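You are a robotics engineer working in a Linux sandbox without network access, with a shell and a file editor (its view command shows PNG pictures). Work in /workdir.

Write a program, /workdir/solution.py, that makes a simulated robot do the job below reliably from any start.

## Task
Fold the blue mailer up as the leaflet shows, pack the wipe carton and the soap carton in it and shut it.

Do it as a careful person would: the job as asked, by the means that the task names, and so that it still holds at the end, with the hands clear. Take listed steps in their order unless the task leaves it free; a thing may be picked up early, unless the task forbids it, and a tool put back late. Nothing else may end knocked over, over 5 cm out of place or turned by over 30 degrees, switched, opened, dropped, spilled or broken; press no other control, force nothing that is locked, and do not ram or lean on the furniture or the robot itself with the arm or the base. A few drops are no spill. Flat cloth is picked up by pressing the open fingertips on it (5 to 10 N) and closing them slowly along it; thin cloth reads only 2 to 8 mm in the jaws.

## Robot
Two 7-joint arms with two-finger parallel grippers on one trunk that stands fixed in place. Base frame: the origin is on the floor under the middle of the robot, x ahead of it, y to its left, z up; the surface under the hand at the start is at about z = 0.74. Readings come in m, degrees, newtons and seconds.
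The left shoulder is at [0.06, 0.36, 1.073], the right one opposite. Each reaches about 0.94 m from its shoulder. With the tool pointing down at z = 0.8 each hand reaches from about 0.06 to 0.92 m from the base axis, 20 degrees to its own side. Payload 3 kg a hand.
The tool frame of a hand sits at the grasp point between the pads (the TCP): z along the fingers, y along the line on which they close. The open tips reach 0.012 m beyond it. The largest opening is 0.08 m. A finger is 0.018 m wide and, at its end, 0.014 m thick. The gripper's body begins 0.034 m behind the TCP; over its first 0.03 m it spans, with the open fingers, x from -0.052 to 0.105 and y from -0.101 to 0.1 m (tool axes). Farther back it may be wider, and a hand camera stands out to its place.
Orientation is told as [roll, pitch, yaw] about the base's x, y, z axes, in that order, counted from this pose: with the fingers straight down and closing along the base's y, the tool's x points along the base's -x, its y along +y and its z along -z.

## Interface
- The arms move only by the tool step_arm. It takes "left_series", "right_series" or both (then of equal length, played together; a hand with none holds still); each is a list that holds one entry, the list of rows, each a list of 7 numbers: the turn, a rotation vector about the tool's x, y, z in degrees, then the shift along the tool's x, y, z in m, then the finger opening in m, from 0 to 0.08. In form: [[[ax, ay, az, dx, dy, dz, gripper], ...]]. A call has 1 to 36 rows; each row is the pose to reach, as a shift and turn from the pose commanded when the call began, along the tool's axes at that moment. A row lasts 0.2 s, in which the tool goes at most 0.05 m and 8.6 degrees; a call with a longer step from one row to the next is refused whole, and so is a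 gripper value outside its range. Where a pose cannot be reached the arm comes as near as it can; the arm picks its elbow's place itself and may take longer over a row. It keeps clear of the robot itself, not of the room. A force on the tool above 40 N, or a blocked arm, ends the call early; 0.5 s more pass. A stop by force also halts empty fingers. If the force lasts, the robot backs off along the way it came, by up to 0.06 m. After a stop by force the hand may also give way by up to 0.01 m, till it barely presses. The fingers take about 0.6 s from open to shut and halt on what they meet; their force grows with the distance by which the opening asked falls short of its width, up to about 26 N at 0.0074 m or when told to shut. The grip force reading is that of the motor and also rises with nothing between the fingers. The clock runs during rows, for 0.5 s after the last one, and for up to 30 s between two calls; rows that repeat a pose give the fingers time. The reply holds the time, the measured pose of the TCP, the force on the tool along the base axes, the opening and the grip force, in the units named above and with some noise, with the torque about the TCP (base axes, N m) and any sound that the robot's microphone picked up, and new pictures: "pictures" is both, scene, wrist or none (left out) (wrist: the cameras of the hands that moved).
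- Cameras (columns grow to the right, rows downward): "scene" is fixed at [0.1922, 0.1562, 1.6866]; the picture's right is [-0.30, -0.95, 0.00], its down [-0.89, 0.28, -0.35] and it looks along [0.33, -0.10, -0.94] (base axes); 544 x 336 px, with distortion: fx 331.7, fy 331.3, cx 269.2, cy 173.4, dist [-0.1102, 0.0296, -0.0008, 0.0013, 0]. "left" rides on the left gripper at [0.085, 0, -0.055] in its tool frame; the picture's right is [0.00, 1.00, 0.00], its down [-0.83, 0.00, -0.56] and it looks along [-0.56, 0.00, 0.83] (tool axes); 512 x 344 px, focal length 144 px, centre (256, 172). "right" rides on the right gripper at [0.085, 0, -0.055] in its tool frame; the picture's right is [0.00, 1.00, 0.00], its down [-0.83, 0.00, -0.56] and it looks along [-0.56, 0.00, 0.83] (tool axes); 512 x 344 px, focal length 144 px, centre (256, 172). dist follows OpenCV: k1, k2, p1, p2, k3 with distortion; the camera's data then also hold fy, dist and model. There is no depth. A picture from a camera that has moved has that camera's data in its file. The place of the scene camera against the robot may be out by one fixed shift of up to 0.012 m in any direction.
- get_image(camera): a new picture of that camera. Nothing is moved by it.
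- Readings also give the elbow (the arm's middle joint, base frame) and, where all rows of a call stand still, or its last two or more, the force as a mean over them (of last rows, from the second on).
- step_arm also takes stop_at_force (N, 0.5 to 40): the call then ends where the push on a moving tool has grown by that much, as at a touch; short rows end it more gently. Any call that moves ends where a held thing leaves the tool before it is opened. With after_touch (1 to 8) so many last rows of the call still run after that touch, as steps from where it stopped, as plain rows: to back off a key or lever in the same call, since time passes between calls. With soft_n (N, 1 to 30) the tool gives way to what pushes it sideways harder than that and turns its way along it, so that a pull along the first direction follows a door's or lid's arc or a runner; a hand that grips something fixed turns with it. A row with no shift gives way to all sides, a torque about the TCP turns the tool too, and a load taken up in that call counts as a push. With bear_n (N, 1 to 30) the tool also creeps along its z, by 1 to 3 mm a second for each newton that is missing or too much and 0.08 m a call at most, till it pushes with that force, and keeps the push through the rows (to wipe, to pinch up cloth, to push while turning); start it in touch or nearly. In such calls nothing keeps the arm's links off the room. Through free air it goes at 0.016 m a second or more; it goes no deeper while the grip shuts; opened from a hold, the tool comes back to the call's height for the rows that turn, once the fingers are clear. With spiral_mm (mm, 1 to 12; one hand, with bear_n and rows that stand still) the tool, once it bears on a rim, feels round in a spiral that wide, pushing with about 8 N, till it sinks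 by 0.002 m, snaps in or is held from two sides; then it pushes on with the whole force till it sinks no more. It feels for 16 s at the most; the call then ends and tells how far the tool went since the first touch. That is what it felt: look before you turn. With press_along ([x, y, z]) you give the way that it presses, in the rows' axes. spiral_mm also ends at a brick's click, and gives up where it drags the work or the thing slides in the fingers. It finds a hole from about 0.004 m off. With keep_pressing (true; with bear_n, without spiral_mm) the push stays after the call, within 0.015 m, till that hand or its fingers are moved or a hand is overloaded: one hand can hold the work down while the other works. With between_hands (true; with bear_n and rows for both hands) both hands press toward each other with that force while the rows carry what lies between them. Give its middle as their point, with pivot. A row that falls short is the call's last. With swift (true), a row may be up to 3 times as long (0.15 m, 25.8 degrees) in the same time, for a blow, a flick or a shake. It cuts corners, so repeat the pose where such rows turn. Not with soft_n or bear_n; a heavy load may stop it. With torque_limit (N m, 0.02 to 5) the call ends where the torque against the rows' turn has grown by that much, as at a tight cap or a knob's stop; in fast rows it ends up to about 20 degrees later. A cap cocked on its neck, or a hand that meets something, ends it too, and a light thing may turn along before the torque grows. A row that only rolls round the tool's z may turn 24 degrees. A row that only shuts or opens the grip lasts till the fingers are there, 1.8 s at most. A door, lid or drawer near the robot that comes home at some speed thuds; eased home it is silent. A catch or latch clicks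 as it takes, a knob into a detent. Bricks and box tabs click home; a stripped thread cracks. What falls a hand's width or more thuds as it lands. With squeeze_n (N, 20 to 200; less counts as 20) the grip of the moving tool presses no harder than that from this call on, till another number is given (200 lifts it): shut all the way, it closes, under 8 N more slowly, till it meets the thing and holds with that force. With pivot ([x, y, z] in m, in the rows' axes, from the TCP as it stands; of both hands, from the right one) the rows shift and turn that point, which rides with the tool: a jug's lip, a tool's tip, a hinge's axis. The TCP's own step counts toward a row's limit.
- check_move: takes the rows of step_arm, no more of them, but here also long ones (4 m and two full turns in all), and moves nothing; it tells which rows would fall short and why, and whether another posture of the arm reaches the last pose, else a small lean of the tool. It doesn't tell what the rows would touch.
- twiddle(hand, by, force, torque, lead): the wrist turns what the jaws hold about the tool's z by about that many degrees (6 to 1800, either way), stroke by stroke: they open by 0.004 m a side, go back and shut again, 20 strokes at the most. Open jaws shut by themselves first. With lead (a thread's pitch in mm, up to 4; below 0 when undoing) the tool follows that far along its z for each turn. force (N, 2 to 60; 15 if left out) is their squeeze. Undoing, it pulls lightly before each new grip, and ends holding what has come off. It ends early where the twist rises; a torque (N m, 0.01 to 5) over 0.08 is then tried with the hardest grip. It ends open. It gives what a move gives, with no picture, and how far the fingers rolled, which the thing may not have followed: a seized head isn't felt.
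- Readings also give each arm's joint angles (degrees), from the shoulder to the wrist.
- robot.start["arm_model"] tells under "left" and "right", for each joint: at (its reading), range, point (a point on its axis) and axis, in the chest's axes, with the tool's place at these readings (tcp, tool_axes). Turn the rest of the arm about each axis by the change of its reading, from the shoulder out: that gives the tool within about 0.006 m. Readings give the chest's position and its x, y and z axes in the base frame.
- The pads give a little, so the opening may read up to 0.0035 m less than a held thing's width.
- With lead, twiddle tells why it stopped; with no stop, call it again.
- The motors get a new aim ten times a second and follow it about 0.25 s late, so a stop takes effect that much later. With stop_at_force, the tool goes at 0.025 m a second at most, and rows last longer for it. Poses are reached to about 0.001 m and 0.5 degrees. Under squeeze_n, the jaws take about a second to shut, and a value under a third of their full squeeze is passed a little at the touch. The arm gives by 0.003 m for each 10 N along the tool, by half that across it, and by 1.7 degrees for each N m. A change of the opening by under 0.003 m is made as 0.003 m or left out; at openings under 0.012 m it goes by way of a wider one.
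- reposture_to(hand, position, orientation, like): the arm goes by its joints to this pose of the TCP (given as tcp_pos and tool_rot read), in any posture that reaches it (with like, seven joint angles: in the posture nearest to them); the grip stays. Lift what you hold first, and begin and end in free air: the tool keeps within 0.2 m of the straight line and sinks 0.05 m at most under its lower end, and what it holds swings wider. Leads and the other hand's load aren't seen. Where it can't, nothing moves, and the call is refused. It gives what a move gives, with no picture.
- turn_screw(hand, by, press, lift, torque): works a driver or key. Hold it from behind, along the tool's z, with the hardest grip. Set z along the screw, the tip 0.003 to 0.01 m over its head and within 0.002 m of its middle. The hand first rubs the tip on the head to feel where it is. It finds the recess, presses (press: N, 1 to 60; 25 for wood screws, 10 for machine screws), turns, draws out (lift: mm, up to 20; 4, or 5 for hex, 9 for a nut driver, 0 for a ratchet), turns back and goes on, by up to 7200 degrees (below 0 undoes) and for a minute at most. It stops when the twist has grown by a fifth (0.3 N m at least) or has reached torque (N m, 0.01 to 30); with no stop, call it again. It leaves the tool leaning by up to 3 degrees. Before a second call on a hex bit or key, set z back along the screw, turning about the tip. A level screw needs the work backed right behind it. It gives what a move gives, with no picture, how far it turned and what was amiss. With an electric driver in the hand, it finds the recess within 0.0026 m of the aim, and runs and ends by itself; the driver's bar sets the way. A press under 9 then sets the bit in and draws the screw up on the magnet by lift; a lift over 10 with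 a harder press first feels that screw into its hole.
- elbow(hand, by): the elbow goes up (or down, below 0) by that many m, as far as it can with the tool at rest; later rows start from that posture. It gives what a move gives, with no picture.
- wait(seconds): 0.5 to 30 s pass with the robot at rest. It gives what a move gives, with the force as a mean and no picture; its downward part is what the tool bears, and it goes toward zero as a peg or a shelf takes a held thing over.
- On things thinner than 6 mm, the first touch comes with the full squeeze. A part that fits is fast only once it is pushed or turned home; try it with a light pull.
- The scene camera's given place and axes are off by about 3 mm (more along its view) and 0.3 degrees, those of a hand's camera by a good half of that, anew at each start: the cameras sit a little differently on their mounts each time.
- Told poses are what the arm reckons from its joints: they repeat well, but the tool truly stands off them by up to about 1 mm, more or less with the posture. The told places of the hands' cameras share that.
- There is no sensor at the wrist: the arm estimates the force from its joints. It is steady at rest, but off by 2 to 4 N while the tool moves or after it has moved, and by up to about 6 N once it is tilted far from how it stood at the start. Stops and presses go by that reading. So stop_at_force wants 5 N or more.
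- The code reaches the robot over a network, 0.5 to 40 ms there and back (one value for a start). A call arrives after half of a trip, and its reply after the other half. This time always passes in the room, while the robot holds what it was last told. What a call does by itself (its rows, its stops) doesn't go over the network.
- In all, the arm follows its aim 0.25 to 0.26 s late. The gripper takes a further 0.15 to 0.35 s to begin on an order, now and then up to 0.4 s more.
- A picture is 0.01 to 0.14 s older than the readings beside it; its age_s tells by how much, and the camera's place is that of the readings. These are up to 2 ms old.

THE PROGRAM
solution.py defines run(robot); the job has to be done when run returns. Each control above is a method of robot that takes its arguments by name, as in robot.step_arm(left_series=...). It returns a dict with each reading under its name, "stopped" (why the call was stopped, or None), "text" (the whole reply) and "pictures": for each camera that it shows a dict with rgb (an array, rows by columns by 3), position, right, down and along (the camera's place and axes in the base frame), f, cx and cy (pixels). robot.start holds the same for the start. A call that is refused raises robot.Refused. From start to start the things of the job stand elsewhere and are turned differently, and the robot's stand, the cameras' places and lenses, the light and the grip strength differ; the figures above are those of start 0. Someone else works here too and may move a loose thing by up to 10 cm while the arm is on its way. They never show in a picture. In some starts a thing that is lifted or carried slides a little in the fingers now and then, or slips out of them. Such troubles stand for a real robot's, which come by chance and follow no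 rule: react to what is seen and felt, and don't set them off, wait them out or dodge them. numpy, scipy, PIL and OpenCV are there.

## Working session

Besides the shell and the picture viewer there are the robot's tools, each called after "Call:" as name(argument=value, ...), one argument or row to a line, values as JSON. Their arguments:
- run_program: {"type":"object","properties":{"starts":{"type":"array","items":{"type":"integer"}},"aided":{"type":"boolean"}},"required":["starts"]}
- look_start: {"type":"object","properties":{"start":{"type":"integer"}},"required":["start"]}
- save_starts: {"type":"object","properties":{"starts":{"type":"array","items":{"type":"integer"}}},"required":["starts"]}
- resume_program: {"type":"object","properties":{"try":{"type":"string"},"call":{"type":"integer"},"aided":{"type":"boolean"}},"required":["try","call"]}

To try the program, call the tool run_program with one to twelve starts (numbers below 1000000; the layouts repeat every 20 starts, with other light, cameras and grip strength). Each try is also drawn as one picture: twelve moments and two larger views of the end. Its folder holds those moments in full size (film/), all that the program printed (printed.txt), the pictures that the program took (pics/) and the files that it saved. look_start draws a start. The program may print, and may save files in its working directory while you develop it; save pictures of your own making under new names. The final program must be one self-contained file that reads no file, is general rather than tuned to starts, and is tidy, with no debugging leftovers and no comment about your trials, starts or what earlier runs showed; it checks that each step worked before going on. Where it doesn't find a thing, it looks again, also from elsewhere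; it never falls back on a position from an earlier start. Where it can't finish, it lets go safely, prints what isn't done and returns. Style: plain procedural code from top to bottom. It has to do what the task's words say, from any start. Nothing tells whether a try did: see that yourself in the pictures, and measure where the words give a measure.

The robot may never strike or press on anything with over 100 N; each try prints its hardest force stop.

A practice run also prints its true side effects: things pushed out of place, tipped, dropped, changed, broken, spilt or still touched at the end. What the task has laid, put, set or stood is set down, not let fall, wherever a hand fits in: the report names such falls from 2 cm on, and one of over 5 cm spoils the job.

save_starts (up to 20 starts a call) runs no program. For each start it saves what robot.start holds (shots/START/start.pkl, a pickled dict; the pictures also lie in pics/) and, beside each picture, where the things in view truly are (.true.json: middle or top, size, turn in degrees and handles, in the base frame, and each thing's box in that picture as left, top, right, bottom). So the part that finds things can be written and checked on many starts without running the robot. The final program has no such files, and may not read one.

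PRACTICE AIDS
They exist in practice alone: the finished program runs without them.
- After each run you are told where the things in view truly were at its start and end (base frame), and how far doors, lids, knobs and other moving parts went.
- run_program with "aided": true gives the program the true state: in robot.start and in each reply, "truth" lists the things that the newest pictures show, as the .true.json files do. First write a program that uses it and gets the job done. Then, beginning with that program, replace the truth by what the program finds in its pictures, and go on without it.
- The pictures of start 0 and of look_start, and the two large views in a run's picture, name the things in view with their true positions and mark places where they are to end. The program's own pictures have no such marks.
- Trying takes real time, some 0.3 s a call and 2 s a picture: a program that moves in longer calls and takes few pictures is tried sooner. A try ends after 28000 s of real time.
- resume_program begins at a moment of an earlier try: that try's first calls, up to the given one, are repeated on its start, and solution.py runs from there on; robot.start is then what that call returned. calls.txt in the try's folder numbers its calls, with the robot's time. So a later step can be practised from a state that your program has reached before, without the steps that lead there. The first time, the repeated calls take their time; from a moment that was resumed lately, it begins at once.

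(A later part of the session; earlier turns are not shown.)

View /workdir/v/a.png

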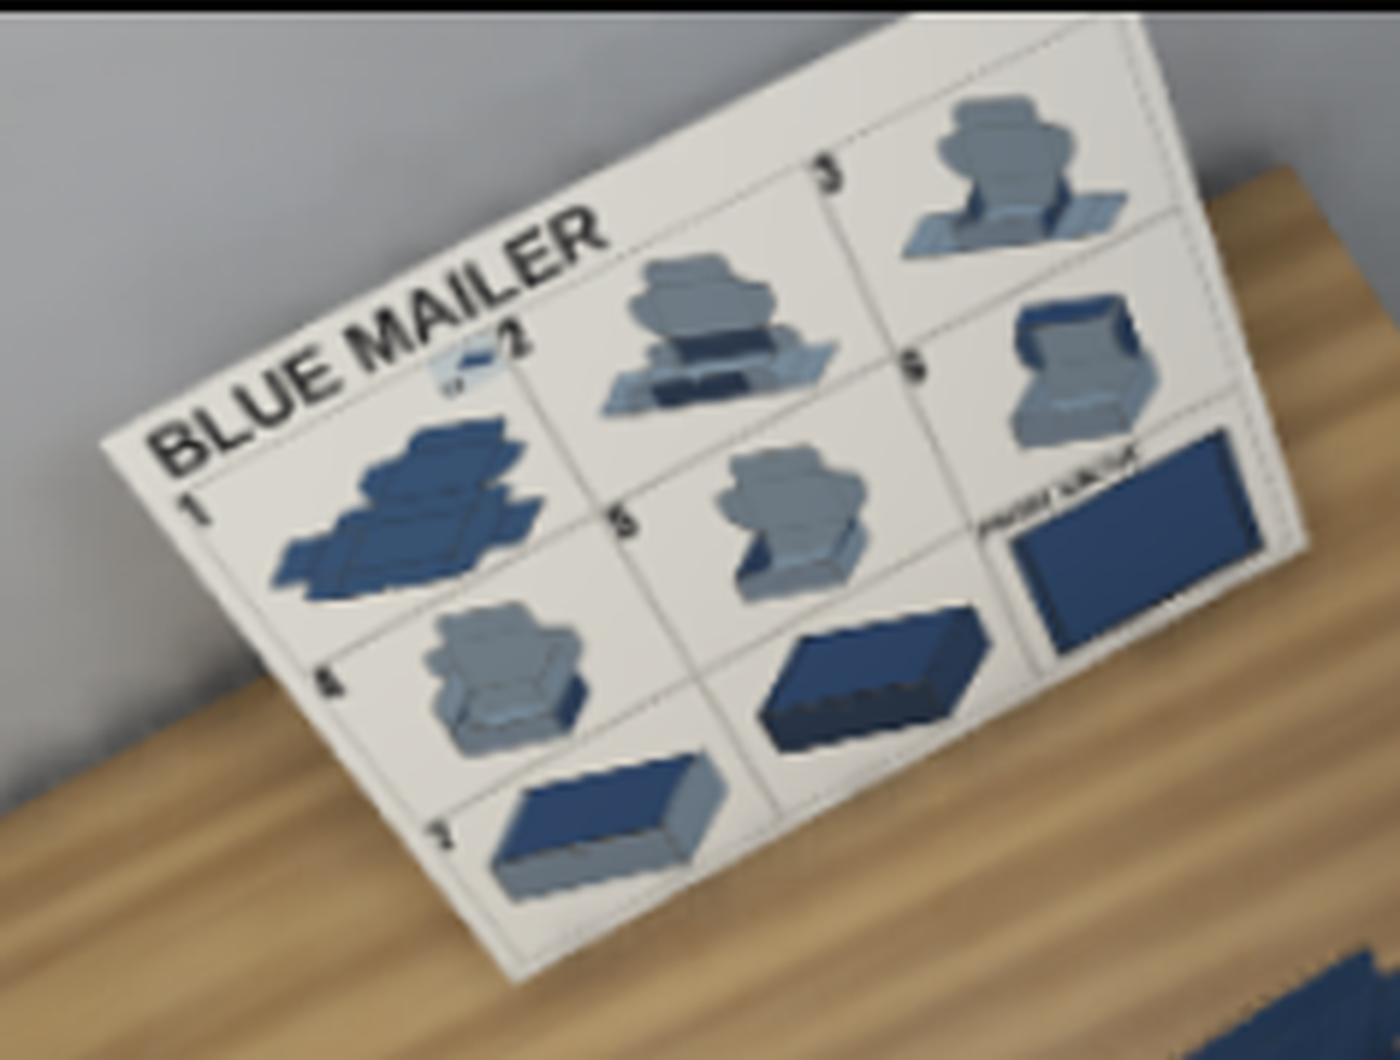

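Call:
run_program(
  starts=[309,312,313,314,315,316,317,318,319,329],
  aided=true,
)

```text
start 309: the program ran to its end; ended at 843 s after 396 calls; force stops 0; side effects: none; picture: runs/075_start309/film.png
truly, at the start (base frame, m): blue mailer middle [0.39, 0.02, 0.741], turned -96.0 degrees; wipe carton middle [0.553, 0.263, 0.749], turned 18.0 degrees; blue mailer inside top [0.394, 0.019, 0.743], turned -96.0 degrees; soap carton middle [0.586, -0.223, 0.749], turned 156.0 degrees; blue mailer right back ear middle [0.469, -0.119, 0.741], turned to 0.0 degrees (shut 90.0, open 0.0); blue mailer right lid wing middle [0.566, -0.117, 0.741], turned to 0.0 degrees (shut 90.0, open 0.0); yellow t-shirt middle [0.521, 0.45, 0.772], its own corners (two of the hem, then the upper outer ends) [[0.442, 0.445, 0.741], [0.514, 0.454, 0.741], [0.57, 0.351, 0.741], [0.466, 0.526, 0.741]], the middle of its top edge [0.605, 0.427, 0.745], 20% lying open; blue mailer right wall top middle [0.371, -0.149, 0.741], turned to 0.0 degrees (shut 90.0, open 0.0); blue mailer right inner wall middle [0.367, -0.183, 0.741], turned to 0.0 degrees (shut 90.0, open 0.0); blue mailer right outer wall middle [0.375, -0.115, 0.741], turned to 0.0 degrees (shut 90.0, open 0.0); blue mailer lid middle [0.578, -0.002, 0.741], turned to -0.0 degrees (shut 90.0, open 0.0); blue mailer back wall middle [0.485, 0.009, 0.741], turned to -0.0 degrees (shut 90.0, open 0.0); blue mailer left inner wall middle [0.413, 0.222, 0.741], turned to 0.0 degrees (shut 90.0, open 0.0); blue mailer left back ear middle [0.498, 0.137, 0.741], turned to 0.0 degrees (shut 90.0, open 0.0); blue mailer left wall top middle [0.409, 0.188, 0.741], turned to 0.0 degrees (shut 90.0, open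 0.0); blue mailer tuck flap middle [0.668, -0.012, 0.741], turned to -0.0 degrees (shut 90.0, open 0.0)
truly, at the end (base frame, m): blue mailer middle [0.425, -0.003, 0.741], turned -90.0 degrees; wipe carton middle [0.421, 0.035, 0.752], turned 1.0 degrees; blue mailer right lid wing middle [0.423, -0.095, 0.824], turned to 90.5 degrees (shut 90.0, open 0.0); blue mailer left lid wing middle [0.422, 0.089, 0.824], turned to 90.1 degrees (shut 90.0, open 0.0); blue mailer right wall top middle [0.425, -0.103, 0.805], turned to 88.6 degrees (shut 90.0, open 0.0); blue mailer left wall top middle [0.424, 0.097, 0.805], turned to 90.2 degrees (shut 90.0, open 0.0); blue mailer right outer wall middle [0.425, -0.106, 0.773], turned to 89.6 degrees (shut 90.0, open 0.0); blue mailer left outer wall middle [0.424, 0.101, 0.773], turned to 89.6 degrees (shut 90.0, open 0.0); blue mailer lid middle [0.438, -0.003, 0.842], turned to 51.5 degrees (shut 90.0, open 0.0); blue mailer tuck flap middle [0.372, -0.003, 0.857], turned to 90.9 degrees (shut 90.0, open 0.0); yellow t-shirt middle [0.521, 0.45, 0.772], its own corners (two of the hem, then the upper outer ends) [[0.442, 0.445, 0.741], [0.514, 0.454, 0.741], [0.57, 0.351, 0.741], [0.466, 0.526, 0.741]], the middle of its top edge [0.605, 0.427, 0.745], 20% lying open; blue mailer front wall middle [0.36, -0.003, 0.773], turned to 89.6 degrees (shut 90.0, open 0.0)
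truly, parts that move: blue mailer right back ear turns from 90 (shut) to 0 (open) degrees: 0 at the start, -1.3 to 143.4 on the way, 89.6 at the end; blue mailer right lid wing turns from 90 (shut) to 0 (open) degrees: 0 at the start, 0 to 155.9 on the way, 90.5 at the end; blue mailer right wall top turns from 90 (shut) to 0 (open) degrees: 0 at the start, -0.3 to 97.3 on the way, 88.6 at the end; blue mailer right inner wall turns from 90 (shut) to 0 (open) degrees: 0 at the start, 0 to 110.7 on the way, 90.8 at the end; blue mailer right outer wall turns from 90 (shut) to 0 (open) degrees: 0 at the start, 0 to 90 on the way, 89.6 at the end; blue mailer lid turns from 90 (shut) to 0 (open) degrees: -0 at the start, -3.4 to 51.5 on the way, 51.5 at the end; blue mailer back wall turns from 90 (shut) to 0 (open) degrees: -0 at the start, -0 to 136.6 on the way, 91.1 at the end; blue mailer left inner wall turns from 90 (shut) to 0 (open) degrees: 0 at the start, 0 to 106.3 on the way, 89.2 at the end
slid 1.0 slid 1.0 The mailer is folded, packed and shut.
lid 51.5 51.5

start 312: the program ran to its end; ended at 883 s after 433 calls; force stops 0; side effects: none; picture: runs/075_start312/film.png
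truly, at the start (base frame, m): blue mailer middle [0.441, 0.17, 0.741], turned -128.0 degrees; wipe carton middle [0.703, 0.28, 0.749], turned 122.0 degrees; blue mailer inside top [0.444, 0.167, 0.743], turned -128.0 degrees; soap carton middle [0.67, -0.184, 0.749], turned 168.0 degrees; blue mailer left front ear middle [0.446, 0.329, 0.741], turned to -0.0 degrees (shut 90.0, open 0.0); blue mailer right lid wing middle [0.519, -0.039, 0.741], turned to 0.0 degrees (shut 90.0, open 0.0); yellow t-shirt middle [0.571, 0.499, 0.772], its own corners (two of the hem, then the upper outer ends) [[0.492, 0.495, 0.741], [0.564, 0.503, 0.741], [0.62, 0.401, 0.741], [0.516, 0.576, 0.741]], the middle of its top edge [0.655, 0.477, 0.745], 20% lying open; blue mailer left wall top middle [0.545, 0.303, 0.741], turned to 0.0 degrees (shut 90.0, open 0.0); blue mailer left inner wall middle [0.567, 0.33, 0.741], turned to 0.0 degrees (shut 90.0, open 0.0); blue mailer left outer wall middle [0.524, 0.276, 0.741], turned to 0.0 degrees (shut 90.0, open 0.0); blue mailer tuck flap middle [0.661, -0.003, 0.741], turned to -0.0 degrees (shut 90.0, open 0.0); blue mailer lid middle [0.59, 0.053, 0.741], turned to -0.0 degrees (shut 90.0, open 0.0); blue mailer front wall middle [0.366, 0.228, 0.741], turned to 0.0 degrees (shut 90.0, open 0.0); blue mailer right back ear middle [0.435, 0.01, 0.741], turned to 0.0 degrees (shut 90.0, open 0.0); blue mailer left back ear middle [0.594, 0.213, 0.741], turned to 0.0 degrees (shut 90.0, open 0.0); blue mailer back wall middle [0.516, 0.111, 0.741], turned to -0.0 degrees (shut 90.0, open 0.0)
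truly, at the end (base frame, m): blue mailer middle [0.424, 0.0, 0.741], turned -90.0 degrees; blue mailer right wall top middle [0.424, -0.1, 0.805], turned to 85.8 degrees (shut 90.0, open 0.0); blue mailer left wall top middle [0.424, 0.1, 0.805], turned to 90.0 degrees (shut 90.0, open 0.0); blue mailer right outer wall middle [0.424, -0.103, 0.773], turned to 89.6 degrees (shut 90.0, open 0.0); blue mailer left outer wall middle [0.424, 0.104, 0.773], turned to 89.6 degrees (shut 90.0, open 0.0); blue mailer right inner wall middle [0.424, -0.096, 0.774], turned to 93.5 degrees (shut 90.0, open 0.0); blue mailer right lid wing middle [0.424, -0.092, 0.779], turned to 90.3 degrees (shut 90.0, open 0.0); blue mailer left lid wing middle [0.424, 0.092, 0.779], turned to 90.2 degrees (shut 90.0, open 0.0); blue mailer left inner wall middle [0.424, 0.096, 0.773], turned to 89.3 degrees (shut 90.0, open 0.0); blue mailer lid middle [0.425, 0.0, 0.802], turned to 90.9 degrees (shut 90.0, open 0.0); blue mailer tuck flap middle [0.363, 0.0, 0.772], turned to 89.8 degrees (shut 90.0, open 0.0); blue mailer front wall middle [0.36, 0.0, 0.773], turned to 89.2 degrees (shut 90.0, open 0.0); blue mailer back wall middle [0.488, 0.0, 0.773], turned to 91.2 degrees (shut 90.0, open 0.0); yellow t-shirt middle [0.571, 0.499, 0.772], its own corners (two of the hem, then the upper outer ends) [[0.492, 0.495, 0.741], [0.564, 0.503, 0.741], [0.62, 0.401, 0.741], [0.516, 0.576, 0.741]], the middle of its top edge [0.655, 0.477, 0.745], 20% lying open
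truly, parts that move: blue mailer left front ear turns from 90 (shut) to 0 (open) degrees: -0 at the start, -9.9 to 144.9 on the way, 89.6 at the end; blue mailer right lid wing turns from 90 (shut) to 0 (open) degrees: 0 at the start, 0 to 155.1 on the way, 90.3 at the end; blue mailer left wall top turns from 90 (shut) to 0 (open) degrees: 0 at the start, -0.4 to 98.6 on the way, 90 at the end; blue mailer left inner wall turns from 90 (shut) to 0 (open) degrees: 0 at the start, 0 to 104.4 on the way, 89.3 at the end; blue mailer left outer wall turns from 90 (shut) to 0 (open) degrees: 0 at the start, 0 to 90.1 on the way, 89.6 at the end; blue mailer tuck flap turns from 90 (shut) to 0 (open) degrees: -0 at the start, -0.8 to 154.4 on the way, 89.8 at the end; blue mailer lid turns from 90 (shut) to 0 (open) degrees: -0 at the start, -7.3 to 90.9 on the way, 90.9 at the end; blue mailer front wall turns from 90 (shut) to 0 (open) degrees: 0 at the start, 0 to 141 on the way, 89.2 at the end
slid 0.5 slid 0.5  !278 heard: thud stopped in row 7 (right hand): the held thing left the tool
Trying to pack the soap carton: stopped in row 7 (right hand): the held thing left the tool; the commanded pose is now the measured one
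 !310 stopped in row 6 (right hand): the held thing left the tool
Trying to pack the soap carton: stopped in row 6 (right hand): the held thing left the tool; the commanded pose is now the measured one
slid 2.5 The mailer is folded, packed and shut.
lid 90.9 90.9

start 313: the program ran to its end; ended at 837 s after 414 calls; force stops 0; side effects: none; picture: runs/075_start313/film.png
truly, at the start (base frame, m): blue mailer middle [0.399, -0.024, 0.741], turned -105.0 degrees; wipe carton middle [0.624, 0.166, 0.749], turned 2.0 degrees; blue mailer inside top [0.403, -0.025, 0.743], turned -105.0 degrees; soap carton middle [0.621, -0.3, 0.749], turned -15.0 degrees; blue mailer left back ear middle [0.523, 0.076, 0.741], turned to 0.0 degrees (shut 90.0, open 0.0); blue mailer left lid wing middle [0.613, 0.039, 0.741], turned to 0.0 degrees (shut 90.0, open 0.0); blue mailer left wall top middle [0.442, 0.14, 0.741], turned to 0.0 degrees (shut 90.0, open 0.0); blue mailer left inner wall middle [0.451, 0.173, 0.741], turned to 0.0 degrees (shut 90.0, open 0.0); blue mailer right lid wing middle [0.555, -0.184, 0.741], turned to 0.0 degrees (shut 90.0, open 0.0); blue mailer left outer wall middle [0.433, 0.106, 0.741], turned to 0.0 degrees (shut 90.0, open 0.0); yellow t-shirt middle [0.521, 0.35, 0.772], its own corners (two of the hem, then the upper outer ends) [[0.442, 0.345, 0.741], [0.514, 0.354, 0.741], [0.57, 0.251, 0.741], [0.466, 0.426, 0.741]], the middle of its top edge [0.605, 0.327, 0.745], 20% lying open; blue mailer back wall middle [0.492, -0.049, 0.741], turned to -0.0 degrees (shut 90.0, open 0.0); blue mailer right back ear middle [0.458, -0.173, 0.741], turned to 0.0 degrees (shut 90.0, open 0.0); blue mailer lid middle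 [0.583, -0.072, 0.741], turned to -0.0 degrees (shut 90.0, open 0.0); blue mailer left front ear middle [0.341, 0.124, 0.741], turned to -0.0 degrees (shut 90.0, open 0.0); blue mailer tuck flap middle [0.67, -0.095, 0.741], turned to -0.0 degrees (shut 90.0, open 0.0)
truly, at the end (base frame, m): blue mailer right wall top middle [0.428, -0.101, 0.805], turned to 87.2 degrees (shut 90.0, open 0.0); blue mailer left wall top middle [0.427, 0.1, 0.805], turned to 89.6 degrees (shut 90.0, open 0.0); yellow t-shirt middle [0.521, 0.35, 0.771], its own corners (two of the hem, then the upper outer ends) [[0.442, 0.345, 0.741], [0.514, 0.354, 0.741], [0.57, 0.251, 0.741], [0.466, 0.426, 0.741]], the middle of its top edge [0.605, 0.327, 0.745], 20% lying open; blue mailer right outer wall middle [0.428, -0.104, 0.773], turned to 89.6 degrees (shut 90.0, open 0.0); blue mailer left outer wall middle [0.427, 0.103, 0.773], turned to 89.6 degrees (shut 90.0, open 0.0); blue mailer right inner wall middle [0.428, -0.097, 0.774], turned to 92.1 degrees (shut 90.0, open 0.0); blue mailer right lid wing middle [0.428, -0.092, 0.779], turned to 90.0 degrees (shut 90.0, open 0.0); blue mailer left inner wall middle [0.427, 0.096, 0.774], turned to 89.8 degrees (shut 90.0, open 0.0); blue mailer lid middle [0.428, 0.0, 0.802], turned to 90.9 degrees (shut 90.0, open 0.0); blue mailer front wall middle [0.363, -0.001, 0.773], turned to 89.2 degrees (shut 90.0, open 0.0); blue mailer back wall middle [0.491, 0.0, 0.773], turned to 91.2 degrees (shut 90.0, open 0.0); folded yellow t-shirt middle [0.548, 0.611, 0.771], turned -89.0 degrees; mailer leaflet middle [0.837, -0.073, 0.873], turned -89.0 degrees
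truly, parts that move: blue mailer left back ear turns from 90 (shut) to 0 (open) degrees: 0 at the start, -3 to 143.2 on the way, 89.6 at the end; blue mailer left lid wing turns from 90 (shut) to 0 (open) degrees: 0 at the start, 0 to 155.5 on the way, 90.4 at the end; blue mailer left wall top turns from 90 (shut) to 0 (open) degrees: 0 at the start, -0.3 to 98.3 on the way, 89.6 at the end; blue mailer left inner wall turns from 90 (shut) to 0 (open) degrees: 0 at the start, 0 to 106.3 on the way, 89.8 at the end; blue mailer right lid wing turns from 90 (shut) to 0 (open) degrees: 0 at the start, 0 to 155.2 on the way, 90 at the end; blue mailer left outer wall turns from 90 (shut) to 0 (open) degrees: 0 at the start, 0 to 89.9 on the way, 89.6 at the end; blue mailer back wall turns from 90 (shut) to 0 (open) degrees: -0 at the start, -0 to 91.2 on the way, 91.2 at the end; blue mailer right back ear turns from 90 (shut) to 0 (open) degrees: 0 at the start, -1.3 to 143.8 on the way, 89.6 at the end
slid 0.0 slid 0.5 The mailer is folded, packed and shut.
lid 90.9 90.9

start 314: the program ran to its end; ended at 763 s after 354 calls; force stops 1, the hardest at 40 N; side effects: none; picture: runs/075_start314/film.png
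truly, at the start (base frame, m): blue mailer middle [0.52, 0.01, 0.741], turned -90.0 degrees; wipe carton middle [0.744, 0.233, 0.749], turned 77.0 degrees; blue mailer inside top [0.524, 0.01, 0.743], turned -90.0 degrees; soap carton middle [0.713, -0.208, 0.749], turned 64.0 degrees; blue mailer right inner wall middle [0.52, -0.194, 0.741], turned to 0.0 degrees (shut 90.0, open 0.0); blue mailer left inner wall middle [0.52, 0.214, 0.741], turned to 0.0 degrees (shut 90.0, open 0.0); blue mailer left back ear middle [0.614, 0.139, 0.741], turned to 0.0 degrees (shut 90.0, open 0.0); blue mailer left wall top middle [0.52, 0.18, 0.741], turned to 0.0 degrees (shut 90.0, open 0.0); blue mailer right wall top middle [0.52, -0.16, 0.741], turned to 0.0 degrees (shut 90.0, open 0.0); blue mailer left outer wall middle [0.52, 0.145, 0.741], turned to 0.0 degrees (shut 90.0, open 0.0); yellow t-shirt middle [0.621, 0.45, 0.772], its own corners (two of the hem, then the upper outer ends) [[0.542, 0.445, 0.741], [0.614, 0.454, 0.741], [0.67, 0.351, 0.741], [0.566, 0.526, 0.741]], the middle of its top edge [0.705, 0.427, 0.745], 20% lying open; blue mailer left lid wing middle [0.711, 0.126, 0.741], turned to 0.0 degrees (shut 90.0, open 0.0); blue mailer right outer wall middle [0.52, -0.125, 0.741], turned to 0.0 degrees (shut 90.0, open 0.0); blue mailer right back ear middle [0.614, -0.118, 0.741], turned to 0.0 degrees (shut 90.0, open 0.0); blue mailer right front ear middle [0.426, -0.118, 0.741], turned to -0.0 degrees (shut 90.0, open 0.0); blue mailer left front ear middle [0.426, 0.139, 0.741], turned to -0.0 degrees (shut 90.0, open 0.0)
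truly, at the end (base frame, m): blue mailer right wall top middle [0.439, -0.093, 0.805], turned to 87.7 degrees (shut 90.0, open 0.0); blue mailer left wall top middle [0.433, 0.108, 0.805], turned to 89.7 degrees (shut 90.0, open 0.0); blue mailer right outer wall middle [0.439, -0.096, 0.773], turned to 89.6 degrees (shut 90.0, open 0.0); blue mailer left outer wall middle [0.433, 0.111, 0.773], turned to 89.6 degrees (shut 90.0, open 0.0); blue mailer right lid wing middle [0.438, -0.085, 0.779], turned to 89.4 degrees (shut 90.0, open 0.0); blue mailer right inner wall middle [0.439, -0.089, 0.774], turned to 91.7 degrees (shut 90.0, open 0.0); blue mailer left inner wall middle [0.433, 0.104, 0.774], turned to 89.7 degrees (shut 90.0, open 0.0); blue mailer lid middle [0.436, 0.007, 0.802], turned to 90.9 degrees (shut 90.0, open 0.0); blue mailer front wall middle [0.372, 0.006, 0.773], turned to 89.2 degrees (shut 90.0, open 0.0); blue mailer back wall middle [0.499, 0.009, 0.773], turned to 91.2 degrees (shut 90.0, open 0.0); yellow t-shirt middle [0.621, 0.45, 0.772], its own corners (two of the hem, then the upper outer ends) [[0.542, 0.445, 0.741], [0.614, 0.454, 0.741], [0.67, 0.351, 0.741], [0.566, 0.526, 0.741]], the middle of its top edge [0.705, 0.427, 0.745], 20% lying open
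truly, parts that move: blue mailer right inner wall turns from 90 (shut) to 0 (open) degrees: 0 at the start, 0 to 111.3 on the way, 91.7 at the end; blue mailer left inner wall turns from 90 (shut) to 0 (open) degrees: 0 at the start, 0 to 99.5 on the way, 89.7 at the end; blue mailer left back ear turns from 90 (shut) to 0 (open) degrees: 0 at the start, -3.1 to 143.2 on the way, 89.6 at the end; blue mailer left wall top turns from 90 (shut) to 0 (open) degrees: 0 at the start, -0.6 to 98.1 on the way, 89.7 at the end; blue mailer right wall top turns from 90 (shut) to 0 (open) degrees: 0 at the start, -0.4 to 90.4 on the way, 87.7 at the end; blue mailer left outer wall turns from 90 (shut) to 0 (open) degrees: 0 at the start, 0 to 89.9 on the way, 89.6 at the end; blue mailer left lid wing turns from 90 (shut) to 0 (open) degrees: 0 at the start, 0 to 153.8 on the way, 89.4 at the end; blue mailer right outer wall turns from 90 (shut) to 0 (open) degrees: 0 at the start, 0 to 90.5 on the way, 89.6 at the end
 !62 stopped in row 2 (left hand): F at 40 N 
Trying to pack the wipe carton: the wipe carton is no longer where it was
slid -1.5 slid 1.0 The mailer is folded, packed and shut.
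lid 90.9 90.9

start 315: the program ran to its end; ended at 824 s after 373 calls; force stops 0; side effects: none; picture: runs/075_start315/film.png
truly, at the start (base frame, m): blue mailer middle [0.521, 0.033, 0.741], turned -94.0 degrees; wipe carton middle [0.698, 0.233, 0.749], turned -3.0 degrees; blue mailer inside top [0.525, 0.033, 0.743], turned -94.0 degrees; soap carton middle [0.724, -0.224, 0.749], turned 115.0 degrees; blue mailer left inner wall middle [0.533, 0.237, 0.741], turned to 0.0 degrees (shut 90.0, open 0.0); blue mailer left wall top middle [0.531, 0.202, 0.741], turned to 0.0 degrees (shut 90.0, open 0.0); blue mailer left outer wall middle [0.529, 0.168, 0.741], turned to 0.0 degrees (shut 90.0, open 0.0); blue mailer left front ear middle [0.435, 0.167, 0.741], turned to -0.0 degrees (shut 90.0, open 0.0); blue mailer left back ear middle [0.623, 0.155, 0.741], turned to 0.0 degrees (shut 90.0, open 0.0); blue mailer right inner wall middle [0.508, -0.171, 0.741], turned to 0.0 degrees (shut 90.0, open 0.0); blue mailer right wall top middle [0.51, -0.137, 0.741], turned to 0.0 degrees (shut 90.0, open 0.0); blue mailer right outer wall middle [0.512, -0.102, 0.741], turned to 0.0 degrees (shut 90.0, open 0.0); blue mailer right back ear middle [0.607, -0.101, 0.741], turned to 0.0 degrees (shut 90.0, open 0.0); blue mailer front wall middle [0.426, 0.039, 0.741], turned to 0.0 degrees (shut 90.0, open 0.0); blue mailer right front ear middle [0.419, -0.09, 0.741], turned to -0.0 degrees (shut 90.0, open 0.0); yellow t-shirt middle [0.621, 0.449, 0.772], its own corners (two of the hem, then the upper outer ends) [[0.542, 0.445, 0.741], [0.614, 0.453, 0.741], [0.67, 0.351, 0.741], [0.566, 0.526, 0.741]], the middle of its top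 edge [0.705, 0.427, 0.745], 20% lying open
truly, at the end (base frame, m): blue mailer right wall top middle [0.439, -0.077, 0.805], turned to 88.4 degrees (shut 90.0, open 0.0); blue mailer left wall top middle [0.436, 0.124, 0.805], turned to 89.4 degrees (shut 90.0, open 0.0); blue mailer right outer wall middle [0.439, -0.08, 0.773], turned to 89.6 degrees (shut 90.0, open 0.0); blue mailer left outer wall middle [0.436, 0.127, 0.773], turned to 89.6 degrees (shut 90.0, open 0.0); blue mailer right inner wall middle [0.439, -0.073, 0.774], turned to 91.0 degrees (shut 90.0, open 0.0); blue mailer left inner wall middle [0.436, 0.12, 0.774], turned to 89.9 degrees (shut 90.0, open 0.0); blue mailer lid middle [0.438, 0.023, 0.802], turned to 90.8 degrees (shut 90.0, open 0.0); blue mailer front wall middle [0.373, 0.023, 0.773], turned to 89.3 degrees (shut 90.0, open 0.0); yellow t-shirt middle [0.621, 0.449, 0.772], its own corners (two of the hem, then the upper outer ends) [[0.542, 0.445, 0.741], [0.614, 0.453, 0.741], [0.67, 0.351, 0.741], [0.566, 0.526, 0.741]], the middle of its top edge [0.705, 0.427, 0.745], 20% lying open
truly, parts that move: blue mailer left inner wall turns from 90 (shut) to 0 (open) degrees: 0 at the start, 0 to 101.3 on the way, 89.9 at the end; blue mailer left wall top turns from 90 (shut) to 0 (open) degrees: 0 at the start, -0.4 to 98.3 on the way, 89.4 at the end; blue mailer left outer wall turns from 90 (shut) to 0 (open) degrees: 0 at the start, 0 to 89.7 on the way, 89.6 at the end; blue mailer left front ear turns from 90 (shut) to 0 (open) degrees: -0 at the start, -14.4 to 144.4 on the way, 89.6 at the end; blue mailer left back ear turns from 90 (shut) to 0 (open) degrees: 0 at the start, -2.9 to 142.3 on the way, 89.6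 at the end; blue mailer right inner wall turns from 90 (shut) to 0 (open) degrees: 0 at the start, 0 to 110.7 on the way, 91 at the end; blue mailer right wall top turns from 90 (shut) to 0 (open) degrees: 0 at the start, -0.6 to 97.7 on the way, 88.4 at the end; blue mailer right outer wall turns from 90 (shut) to 0 (open) degrees: 0 at the start, 0 to 90.2 on the way, 89.6 at the end
slid 0.0 slid -0.5 The mailer is folded, packed and shut.
lid 90.8 90.8

start 316: the program ran to its end; ended at 919 s after 430 calls; force stops 1, the hardest at 40 N; side effects: none; picture: runs/075_start316/film.png
truly, at the start (base frame, m): blue mailer middle [0.418, -0.028, 0.741], turned -97.0 degrees; wipe carton middle [0.588, 0.191, 0.749], turned 104.0 degrees; blue mailer inside top [0.422, -0.028, 0.743], turned -97.0 degrees; soap carton middle [0.556, -0.284, 0.749], turned -175.0 degrees; blue mailer left back ear middle [0.527, 0.088, 0.741], turned to 0.0 degrees (shut 90.0, open 0.0); blue mailer left lid wing middle [0.621, 0.063, 0.741], turned to 0.0 degrees (shut 90.0, open 0.0); blue mailer left wall top middle [0.439, 0.141, 0.741], turned to 0.0 degrees (shut 90.0, open 0.0); blue mailer left inner wall middle [0.443, 0.175, 0.741], turned to 0.0 degrees (shut 90.0, open 0.0); blue mailer left outer wall middle [0.434, 0.106, 0.741], turned to 0.0 degrees (shut 90.0, open 0.0); blue mailer right inner wall middle [0.392, -0.23, 0.741], turned to 0.0 degrees (shut 90.0, open 0.0); blue mailer right wall top middle [0.397, -0.196, 0.741], turned to 0.0 degrees (shut 90.0, open 0.0); blue mailer right back ear middle [0.495, -0.167, 0.741], turned to 0.0 degrees (shut 90.0, open 0.0); blue mailer back wall middle [0.512, -0.04, 0.741], turned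 to -0.0 degrees (shut 90.0, open 0.0); blue mailer right outer wall middle [0.401, -0.162, 0.741], turned to 0.0 degrees (shut 90.0, open 0.0); blue mailer lid middle [0.606, -0.051, 0.741], turned to 0.0 degrees (shut 90.0, open 0.0); blue mailer right lid wing middle [0.593, -0.166, 0.741], turned to 0.0 degrees (shut 90.0, open 0.0)
truly, at the end (base frame, m): blue mailer right wall top middle [0.424, -0.101, 0.805], turned to 87.7 degrees (shut 90.0, open 0.0); blue mailer left wall top middle [0.423, 0.1, 0.805], turned to 89.6 degrees (shut 90.0, open 0.0); blue mailer right outer wall middle [0.424, -0.104, 0.773], turned to 89.6 degrees (shut 90.0, open 0.0); blue mailer left outer wall middle [0.423, 0.103, 0.773], turned to 89.6 degrees (shut 90.0, open 0.0); blue mailer right lid wing middle [0.424, -0.092, 0.779], turned to 90.3 degrees (shut 90.0, open 0.0); blue mailer right inner wall middle [0.424, -0.097, 0.774], turned to 91.6 degrees (shut 90.0, open 0.0); blue mailer left inner wall middle [0.423, 0.096, 0.774], turned to 89.7 degrees (shut 90.0, open 0.0); yellow t-shirt middle [0.521, 0.4, 0.772], its own corners (two of the hem, then the upper outer ends) [[0.442, 0.395, 0.741], [0.514, 0.404, 0.741], [0.57, 0.301, 0.741], [0.466, 0.476, 0.741]], the middle of its top edge [0.605, 0.377, 0.745], 20% lying open; blue mailer lid middle [0.424, 0.0, 0.803], turned to 90.6 degrees (shut 90.0, open 0.0); blue mailer tuck flap middle [0.362, -0.001, 0.773], turned to 90.1 degrees (shut 90.0, open 0.0); blue mailer back wall middle [0.487, 0.0, 0.773], turned to 91.1 degrees (shut 90.0, open 0.0); blue mailer front wall middle [0.359, -0.001, 0.773], turned to 89.3 degrees (shut 90.0, open 0.0)
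truly, parts that move: blue mailer left back ear turns from 90 (shut) to 0 (open) degrees: 0 at the start, -2.9 to 143.1 on the way, 89.6 at the end; blue mailer left lid wing turns from 90 (shut) to 0 (open) degrees: 0 at the start, 0 to 155 on the way, 90.1 at the end; blue mailer left wall top turns from 90 (shut) to 0 (open) degrees: 0 at the start, -0.3 to 98 on the way, 89.6 at the end; blue mailer left inner wall turns from 90 (shut) to 0 (open) degrees: 0 at the start, 0 to 107.3 on the way, 89.7 at the end; blue mailer left outer wall turns from 90 (shut) to 0 (open) degrees: 0 at the start, -0.5 to 90.4 on the way, 89.6 at the end; blue mailer right inner wall turns from 90 (shut) to 0 (open) degrees: 0 at the start, 0 to 110.9 on the way, 91.6 at the end; blue mailer right wall top turns from 90 (shut) to 0 (open) degrees: 0 at the start, -0.3 to 95.6 on the way, 87.7 at the end; blue mailer right back ear turns from 90 (shut) to 0 (open) degrees: 0 at the start, -1.2 to 143.6 on the way, 89.6 at the end
Trying to raise the front wall: it found no way there; nothing moved
 !84 stopped in row 19 (right hand): F at 40 N 
slid 0.0 slid 2.0 The mailer is folded, packed and shut.
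lid 90.6 90.6

start 317: the program ran to its end; ended at 836 s after 375 calls; force stops 1, the hardest at 40 N; side effects: none; picture: runs/075_start317/film.png
truly, at the start (base frame, m): blue mailer middle [0.458, 0.027, 0.741], turned -109.0 degrees; wipe carton middle [0.642, 0.2, 0.749], turned -64.0 degrees; blue mailer inside top [0.462, 0.026, 0.743], turned -109.0 degrees; soap carton middle [0.648, -0.26, 0.749], turned -12.0 degrees; blue mailer right back ear middle [0.507, -0.125, 0.741], turned to 0.0 degrees (shut 90.0, open 0.0); blue mailer right lid wing middle [0.602, -0.143, 0.741], turned to 0.0 degrees (shut 90.0, open 0.0); blue mailer right inner wall middle [0.393, -0.166, 0.741], turned to 0.0 degrees (shut 90.0, open 0.0); blue mailer right wall top middle [0.404, -0.134, 0.741], turned to 0.0 degrees (shut 90.0, open 0.0); blue mailer left inner wall middle [0.523, 0.221, 0.741], turned to 0.0 degrees (shut 90.0, open 0.0); blue mailer left wall top middle [0.512, 0.188, 0.741], turned to 0.0 degrees (shut 90.0, open 0.0); blue mailer right outer wall middle [0.415, -0.101, 0.741], turned to 0.0 degrees (shut 90.0, open 0.0); blue mailer left front ear middle [0.41, 0.179, 0.741], turned to -0.0 degrees (shut 90.0, open 0.0); blue mailer left outer wall middle [0.501, 0.155, 0.741], turned to 0.0 degrees (shut 90.0, open 0.0); yellow t-shirt middle [0.571, 0.4, 0.772], its own corners (two of the hem, then the upper outer ends) [[0.492, 0.395, 0.741], [0.564, 0.404, 0.741], [0.62, 0.301, 0.741], [0.516, 0.476, 0.741]], the middle of its top edge [0.655, 0.377, 0.745], 20% lying open; blue mailer lid middle [0.638, -0.033, 0.741], turned to -0.0 degrees (shut 90.0, open 0.0); blue mailer back wall middle [0.549, -0.003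, 0.741], turned to -0.0 degrees (shut 90.0, open 0.0)
truly, at the end (base frame, m): blue mailer right wall top middle [0.422, -0.093, 0.805], turned to 86.7 degrees (shut 90.0, open 0.0); blue mailer left wall top middle [0.423, 0.107, 0.805], turned to 90.3 degrees (shut 90.0, open 0.0); blue mailer right outer wall middle [0.421, -0.097, 0.773], turned to 89.6 degrees (shut 90.0, open 0.0); blue mailer left outer wall middle [0.423, 0.11, 0.773], turned to 89.6 degrees (shut 90.0, open 0.0); blue mailer right inner wall middle [0.422, -0.09, 0.774], turned to 92.6 degrees (shut 90.0, open 0.0); blue mailer left lid wing middle [0.423, 0.099, 0.779], turned to 89.7 degrees (shut 90.0, open 0.0); blue mailer left inner wall middle [0.423, 0.103, 0.773], turned to 89.1 degrees (shut 90.0, open 0.0); yellow t-shirt middle [0.571, 0.4, 0.772], its own corners (two of the hem, then the upper outer ends) [[0.492, 0.395, 0.741], [0.564, 0.404, 0.741], [0.62, 0.301, 0.741], [0.516, 0.476, 0.741]], the middle of its top edge [0.655, 0.377, 0.745], 20% lying open; blue mailer lid middle [0.422, 0.007, 0.802], turned to 90.9 degrees (shut 90.0, open 0.0); blue mailer back wall middle [0.485, 0.006, 0.773], turned to 91.2 degrees (shut 90.0, open 0.0); blue mailer front wall middle [0.358, 0.007, 0.773], turned to 89.2 degrees (shut 90.0, open 0.0)
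truly, parts that move: blue mailer right back ear turns from 90 (shut) to 0 (open) degrees: 0 at the start, -1.2 to 143.8 on the way, 89.6 at the end; blue mailer right lid wing turns from 90 (shut) to 0 (open) degrees: 0 at the start, -0.1 to 154.8 on the way, 90 at the end; blue mailer right inner wall turns from 90 (shut) to 0 (open) degrees: 0 at the start, 0 to 110.4 on the way, 92.6 at the end; blue mailer right wall top turns from 90 (shut) to 0 (open) degrees: 0 at the start, -0.4 to 93.5 on the way, 86.7 at the end; blue mailer left inner wall turns from 90 (shut) to 0 (open) degrees: 0 at the start, 0 to 96.9 on the way, 89.1 at the end; blue mailer left wall top turns from 90 (shut) to 0 (open) degrees: 0 at the start, -0.4 to 98 on the way, 90.3 at the end; blue mailer right outer wall turns from 90 (shut) to 0 (open) degrees: 0 at the start, 0 to 90.4 on the way, 89.6 at the end; blue mailer left front ear turns from 90 (shut) to 0 (open) degrees: -0 at the start, -11.9 to 144.4 on the way, 89.6 at the end
 !70 stopped in row 24 (right hand): F at 40 N 
slid -1.5 slid 3.5 The mailer is folded, packed and shut.
lid 90.9 90.9

start 318: the program ran to its end; ended at 860 s after 396 calls; force stops 0; side effects: none; picture: runs/075_start318/film.png
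truly, at the start (base frame, m): blue mailer middle [0.419, 0.086, 0.741], turned -104.0 degrees; wipe carton middle [0.641, 0.313, 0.749], turned 44.0 degrees; blue mailer inside top [0.423, 0.085, 0.743], turned -104.0 degrees; soap carton middle [0.57, -0.182, 0.749], turned 164.0 degrees; blue mailer left inner wall middle [0.468, 0.284, 0.741], turned to 0.0 degrees (shut 90.0, open 0.0); blue mailer left wall top middle [0.459, 0.251, 0.741], turned to 0.0 degrees (shut 90.0, open 0.0); blue mailer left back ear middle [0.541, 0.188, 0.741], turned to 0.0 degrees (shut 90.0, open 0.0); blue mailer left outer wall middle [0.451, 0.217, 0.741], turned to 0.0 degrees (shut 90.0, open 0.0); yellow t-shirt middle [0.521, 0.5, 0.772], its own corners (two of the hem, then the upper outer ends) [[0.442, 0.495, 0.741], [0.514, 0.504, 0.741], [0.57, 0.401, 0.741], [0.466, 0.576, 0.741]], the middle of its top edge [0.605, 0.477, 0.745], 20% lying open; blue mailer right lid wing middle [0.577, -0.072, 0.742], turned to 0.0 degrees (shut 90.0, open 0.0); blue mailer left lid wing middle [0.632, 0.153, 0.742], turned to 0.0 degrees (shut 90.0, open 0.0); blue mailer left front ear middle [0.358, 0.233, 0.741], turned to -0.0 degrees (shut 90.0, open 0.0); blue mailer right back ear middle [0.48, -0.062, 0.741], turned to 0.0 degrees (shut 90.0, open 0.0); blue mailer tuck flap middle [0.691, 0.019, 0.742], turned to -0.0 degrees (shut 90.0, open 0.0); blue mailer back wall middle [0.512, 0.063, 0.741], turned to 0.0 degrees (shut 90.0, open 0.0); blue mailer lid middle [0.603, 0.041, 0.742], turned to 0.0 degrees (shut 90.0, open 0.0)
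truly, at the end (base frame, m): blue mailer right wall top middle [0.428, -0.099, 0.805], turned to 89.1 degrees (shut 90.0, open 0.0); blue mailer left wall top middle [0.427, 0.101, 0.805], turned to 88.5 degrees (shut 90.0, open 0.0); blue mailer right outer wall middle [0.428, -0.103, 0.773], turned to 89.6 degrees (shut 90.0, open 0.0); blue mailer left outer wall middle [0.427, 0.104, 0.773], turned to 89.6 degrees (shut 90.0, open 0.0); blue mailer right inner wall middle [0.428, -0.095, 0.774], turned to 90.2 degrees (shut 90.0, open 0.0); blue mailer left inner wall middle [0.427, 0.097, 0.774], turned to 90.8 degrees (shut 90.0, open 0.0); blue mailer lid middle [0.428, 0.001, 0.802], turned to 90.9 degrees (shut 90.0, open 0.0); blue mailer front wall middle [0.363, 0.001, 0.773], turned to 89.3 degrees (shut 90.0, open 0.0); blue mailer back wall middle [0.491, 0.001, 0.773], turned to 91.1 degrees (shut 90.0, open 0.0); yellow t-shirt middle [0.521, 0.5, 0.772], its own corners (two of the hem, then the upper outer ends) [[0.442, 0.495, 0.741], [0.514, 0.504, 0.741], [0.57, 0.401, 0.741], [0.466, 0.576, 0.741]], the middle of its top edge [0.605, 0.477, 0.745], 20% lying open
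truly, parts that move: blue mailer left inner wall turns from 90 (shut) to 0 (open) degrees: 0 at the start, 0 to 108.7 on the way, 90.8 at the end; blue mailer left wall top turns from 90 (shut) to 0 (open) degrees: 0 at the start, -0.3 to 98 on the way, 88.5 at the end; blue mailer left back ear turns from 90 (shut) to 0 (open) degrees: 0 at the start, -1.3 to 144 on the way, 89.6 at the end; blue mailer left outer wall turns from 90 (shut) to 0 (open) degrees: 0 at the start, 0 to 90.4 on the way, 89.6 at the end; blue mailer right lid wing turns from 90 (shut) to 0 (open) degrees: 0 at the start, 0 to 153.9 on the way, 89.7 at the end; blue mailer left lid wing turns from 90 (shut) to 0 (open) degrees: 0 at the start, 0 to 155 on the way, 90.2 at the end; blue mailer left front ear turns from 90 (shut) to 0 (open) degrees: -0 at the start, -15.7 to 143.4 on the way, 89.6 at the end; blue mailer right back ear turns from 90 (shut) to 0 (open) degrees: 0 at the start, -3.2 to 144 on the way, 89.6 at the end
slid -3.0 slid 0.0 The mailer is folded, packed and shut.
lid 90.9 90.9

start 319: the program ran to its end; ended at 794 s after 365 calls; force stops 0; side effects: none; picture: runs/075_start319/film.png
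truly, at the start (base frame, m): blue mailer middle [0.449, 0.003, 0.741], turned -109.0 degrees; wipe carton middle [0.65, 0.205, 0.749], turned 92.0 degrees; blue mailer inside top [0.453, 0.001, 0.743], turned -109.0 degrees; soap carton middle [0.677, -0.283, 0.749], turned -10.0 degrees; blue mailer left inner wall middle [0.517, 0.195, 0.741], turned to 0.0 degrees (shut 90.0, open 0.0); blue mailer left wall top middle [0.505, 0.163, 0.741], turned to 0.0 degrees (shut 90.0, open 0.0); blue mailer left outer wall middle [0.494, 0.13, 0.741], turned to 0.0 degrees (shut 90.0, open 0.0); blue mailer right lid wing middle [0.59, -0.17, 0.741], turned to 0.0 degrees (shut 90.0, open 0.0); blue mailer right back ear middle [0.495, -0.15, 0.741], turned to 0.0 degrees (shut 90.0, open 0.0); blue mailer left back ear middle [0.58, 0.093, 0.741], turned to 0.0 degrees (shut 90.0, open 0.0); blue mailer left front ear middle [0.403, 0.155, 0.741], turned to -0.0 degrees (shut 90.0, open 0.0); yellow t-shirt middle [0.571, 0.4, 0.772], its own corners (two of the hem, then the upper outer ends) [[0.492, 0.395, 0.741], [0.564, 0.404, 0.741], [0.62, 0.301, 0.741], [0.516, 0.476, 0.741]], the middle of its top edge [0.655, 0.377, 0.745], 20% lying open; blue mailer lid middle [0.627, -0.06, 0.741], turned to -0.0 degrees (shut 90.0, open 0.0); blue mailer right wall top middle [0.392, -0.158, 0.741], turned to 0.0 degrees (shut 90.0, open 0.0); blue mailer right inner wall middle [0.381, -0.19, 0.741], turned to 0.0 degrees (shut 90.0, open 0.0); blue mailer right outer wall middle [0.404, -0.125, 0.741], turned to 0.0 degrees (shut 90.0, open 0.0)
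truly, at the end (base frame, m): blue mailer right wall top middle [0.436, -0.097, 0.805], turned to 86.2 degrees (shut 90.0, open 0.0); blue mailer left wall top middle [0.44, 0.103, 0.805], turned to 89.7 degrees (shut 90.0, open 0.0); blue mailer right outer wall middle [0.436, -0.101, 0.773], turned to 89.6 degrees (shut 90.0, open 0.0); blue mailer left outer wall middle [0.44, 0.106, 0.773], turned to 89.6 degrees (shut 90.0, open 0.0); blue mailer right inner wall middle [0.436, -0.093, 0.774], turned to 93.2 degrees (shut 90.0, open 0.0); blue mailer left lid wing middle [0.44, 0.095, 0.779], turned to 89.8 degrees (shut 90.0, open 0.0); blue mailer left inner wall middle [0.44, 0.099, 0.774], turned to 89.6 degrees (shut 90.0, open 0.0); yellow t-shirt middle [0.571, 0.4, 0.772], its own corners (two of the hem, then the upper outer ends) [[0.492, 0.395, 0.741], [0.564, 0.404, 0.741], [0.62, 0.301, 0.741], [0.516, 0.476, 0.741]], the middle of its top edge [0.655, 0.377, 0.745], 20% lying open; blue mailer lid middle [0.438, 0.003, 0.802], turned to 90.9 degrees (shut 90.0, open 0.0); blue mailer front wall middle [0.374, 0.004, 0.773], turned to 89.3 degrees (shut 90.0, open 0.0); blue mailer back wall middle [0.501, 0.001, 0.773], turned to 91.1 degrees (shut 90.0, open 0.0)
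truly, parts that move: blue mailer left inner wall turns from 90 (shut) to 0 (open) degrees: 0 at the start, 0 to 109.3 on the way, 89.6 at the end; blue mailer left wall top turns from 90 (shut) to 0 (open) degrees: 0 at the start, -0.3 to 98.8 on the way, 89.7 at the end; blue mailer left outer wall turns from 90 (shut) to 0 (open) degrees: 0 at the start, 0 to 90.2 on the way, 89.6 at the end; blue mailer right lid wing turns from 90 (shut) to 0 (open) degrees: 0 at the start, 0 to 154.8 on the way, 89.9 at the end; blue mailer right back ear turns from 90 (shut) to 0 (open) degrees: 0 at the start, -1.2 to 143.4 on the way, 89.6 at the end; blue mailer left back ear turns from 90 (shut) to 0 (open) degrees: 0 at the start, -3 to 143.9 on the way, 89.6 at the end; blue mailer left front ear turns from 90 (shut) to 0 (open) degrees: -0 at the start, -12.7 to 144.6 on the way, 89.6 at the end; blue mailer lid turns from 90 (shut) to 0 (open) degrees: -0 at the start, -3.4 to 90.9 on the way, 90.9 at the end
slid -2.0  !257 stopped in row 4 (right hand): the held thing left the tool
Trying to pack the soap carton: stopped in row 4 (right hand): the held thing left the tool; the commanded pose is now the measured one
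slid 0.5 The mailer is folded, packed and shut.
lid 90.9 90.9

start 329: the program ran to its end; ended at 845 s after 394 calls; force stops 0; side effects: none; picture: runs/075_start329/film.png
truly, at the start (base frame, m): blue mailer middle [0.39, 0.02, 0.741], turned -96.0 degrees; wipe carton middle [0.553, 0.263, 0.749], turned 18.0 degrees; blue mailer inside top [0.394, 0.019, 0.743], turned -96.0 degrees; soap carton middle [0.586, -0.223, 0.749], turned 156.0 degrees; blue mailer left back ear middle [0.498, 0.137, 0.741], turned to 0.0 degrees (shut 90.0, open 0.0); blue mailer left inner wall middle [0.413, 0.222, 0.741], turned to 0.0 degrees (shut 90.0, open 0.0); blue mailer left wall top middle [0.409, 0.188, 0.741], turned to 0.0 degrees (shut 90.0, open 0.0); blue mailer left outer wall middle [0.405, 0.154, 0.741], turned to 0.0 degrees (shut 90.0, open 0.0); blue mailer left lid wing middle [0.592, 0.113, 0.741], turned to 0.0 degrees (shut 90.0, open 0.0); blue mailer right lid wing middle [0.566, -0.117, 0.741], turned to 0.0 degrees (shut 90.0, open 0.0); blue mailer back wall middle [0.485, 0.009, 0.741], turned to -0.0 degrees (shut 90.0, open 0.0); yellow t-shirt middle [0.521, 0.45, 0.772], its own corners (two of the hem, then the upper outer ends) [[0.442, 0.445, 0.741], [0.514, 0.454, 0.741], [0.57, 0.351, 0.741], [0.466, 0.526, 0.741]], the middle of its top edge [0.605, 0.427, 0.745], 20% lying open; blue mailer left front ear middle [0.311, 0.158, 0.741], turned to -0.0 degrees (shut 90.0, open 0.0); blue mailer lid middle [0.578, -0.002, 0.741], turned to -0.0 degrees (shut 90.0, open 0.0); blue mailer right back ear middle [0.469, -0.119, 0.741], turned to 0.0 degrees (shut 90.0, open 0.0); blue mailer tuck flap middle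 [0.668, -0.012, 0.741], turned to -0.0 degrees (shut 90.0, open 0.0)
truly, at the end (base frame, m): blue mailer middle [0.428, -0.001, 0.741], turned -90.0 degrees; blue mailer right wall top middle [0.429, -0.101, 0.805], turned to 87.8 degrees (shut 90.0, open 0.0); blue mailer left wall top middle [0.428, 0.099, 0.805], turned to 89.2 degrees (shut 90.0, open 0.0); blue mailer right outer wall middle [0.429, -0.104, 0.773], turned to 89.6 degrees (shut 90.0, open 0.0); blue mailer left outer wall middle [0.428, 0.103, 0.773], turned to 89.6 degrees (shut 90.0, open 0.0); blue mailer right inner wall middle [0.429, -0.097, 0.774], turned to 91.5 degrees (shut 90.0, open 0.0); blue mailer right lid wing middle [0.428, -0.093, 0.779], turned to 90.5 degrees (shut 90.0, open 0.0); blue mailer left inner wall middle [0.428, 0.096, 0.774], turned to 90.1 degrees (shut 90.0, open 0.0); yellow t-shirt middle [0.521, 0.45, 0.772], its own corners (two of the hem, then the upper outer ends) [[0.442, 0.445, 0.741], [0.514, 0.454, 0.741], [0.57, 0.351, 0.741], [0.466, 0.526, 0.741]], the middle of its top edge [0.605, 0.427, 0.745], 20% lying open; blue mailer lid middle [0.428, -0.001, 0.802], turned to 90.8 degrees (shut 90.0, open 0.0); blue mailer front wall middle [0.364, -0.001, 0.773], turned to 89.2 degrees (shut 90.0, open 0.0); blue mailer back wall middle [0.492, -0.001, 0.773], turned to 91.2 degrees (shut 90.0, open 0.0)
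truly, parts that move: blue mailer left back ear turns from 90 (shut) to 0 (open) degrees: 0 at the start, -3.1 to 142.5 on the way, 89.6 at the end; blue mailer left inner wall turns from 90 (shut) to 0 (open) degrees: 0 at the start, 0 to 107 on the way, 90.1 at the end; blue mailer left wall top turns from 90 (shut) to 0 (open) degrees: 0 at the start, -0.3 to 98.2 on the way, 89.2 at the end; blue mailer left outer wall turns from 90 (shut) to 0 (open) degrees: 0 at the start, 0 to 89.9 on the way, 89.6 at the end; blue mailer left lid wing turns from 90 (shut) to 0 (open) degrees: 0 at the start, 0 to 153.9 on the way, 89.1 at the end; blue mailer right lid wing turns from 90 (shut) to 0 (open) degrees: 0 at the start, 0 to 155.7 on the way, 90.5 at the end; blue mailer back wall turns from 90 (shut) to 0 (open) degrees: -0 at the start, -0 to 136.7 on the way, 91.2 at the end; blue mailer left front ear turns from 90 (shut) to 0 (open) degrees: -0 at the start, -15.7 to 143.4 on the way, 89.6 at the end
slid -0.5 slid 2.5 The mailer is folded, packed and shut.
lid 90.8 90.8
```

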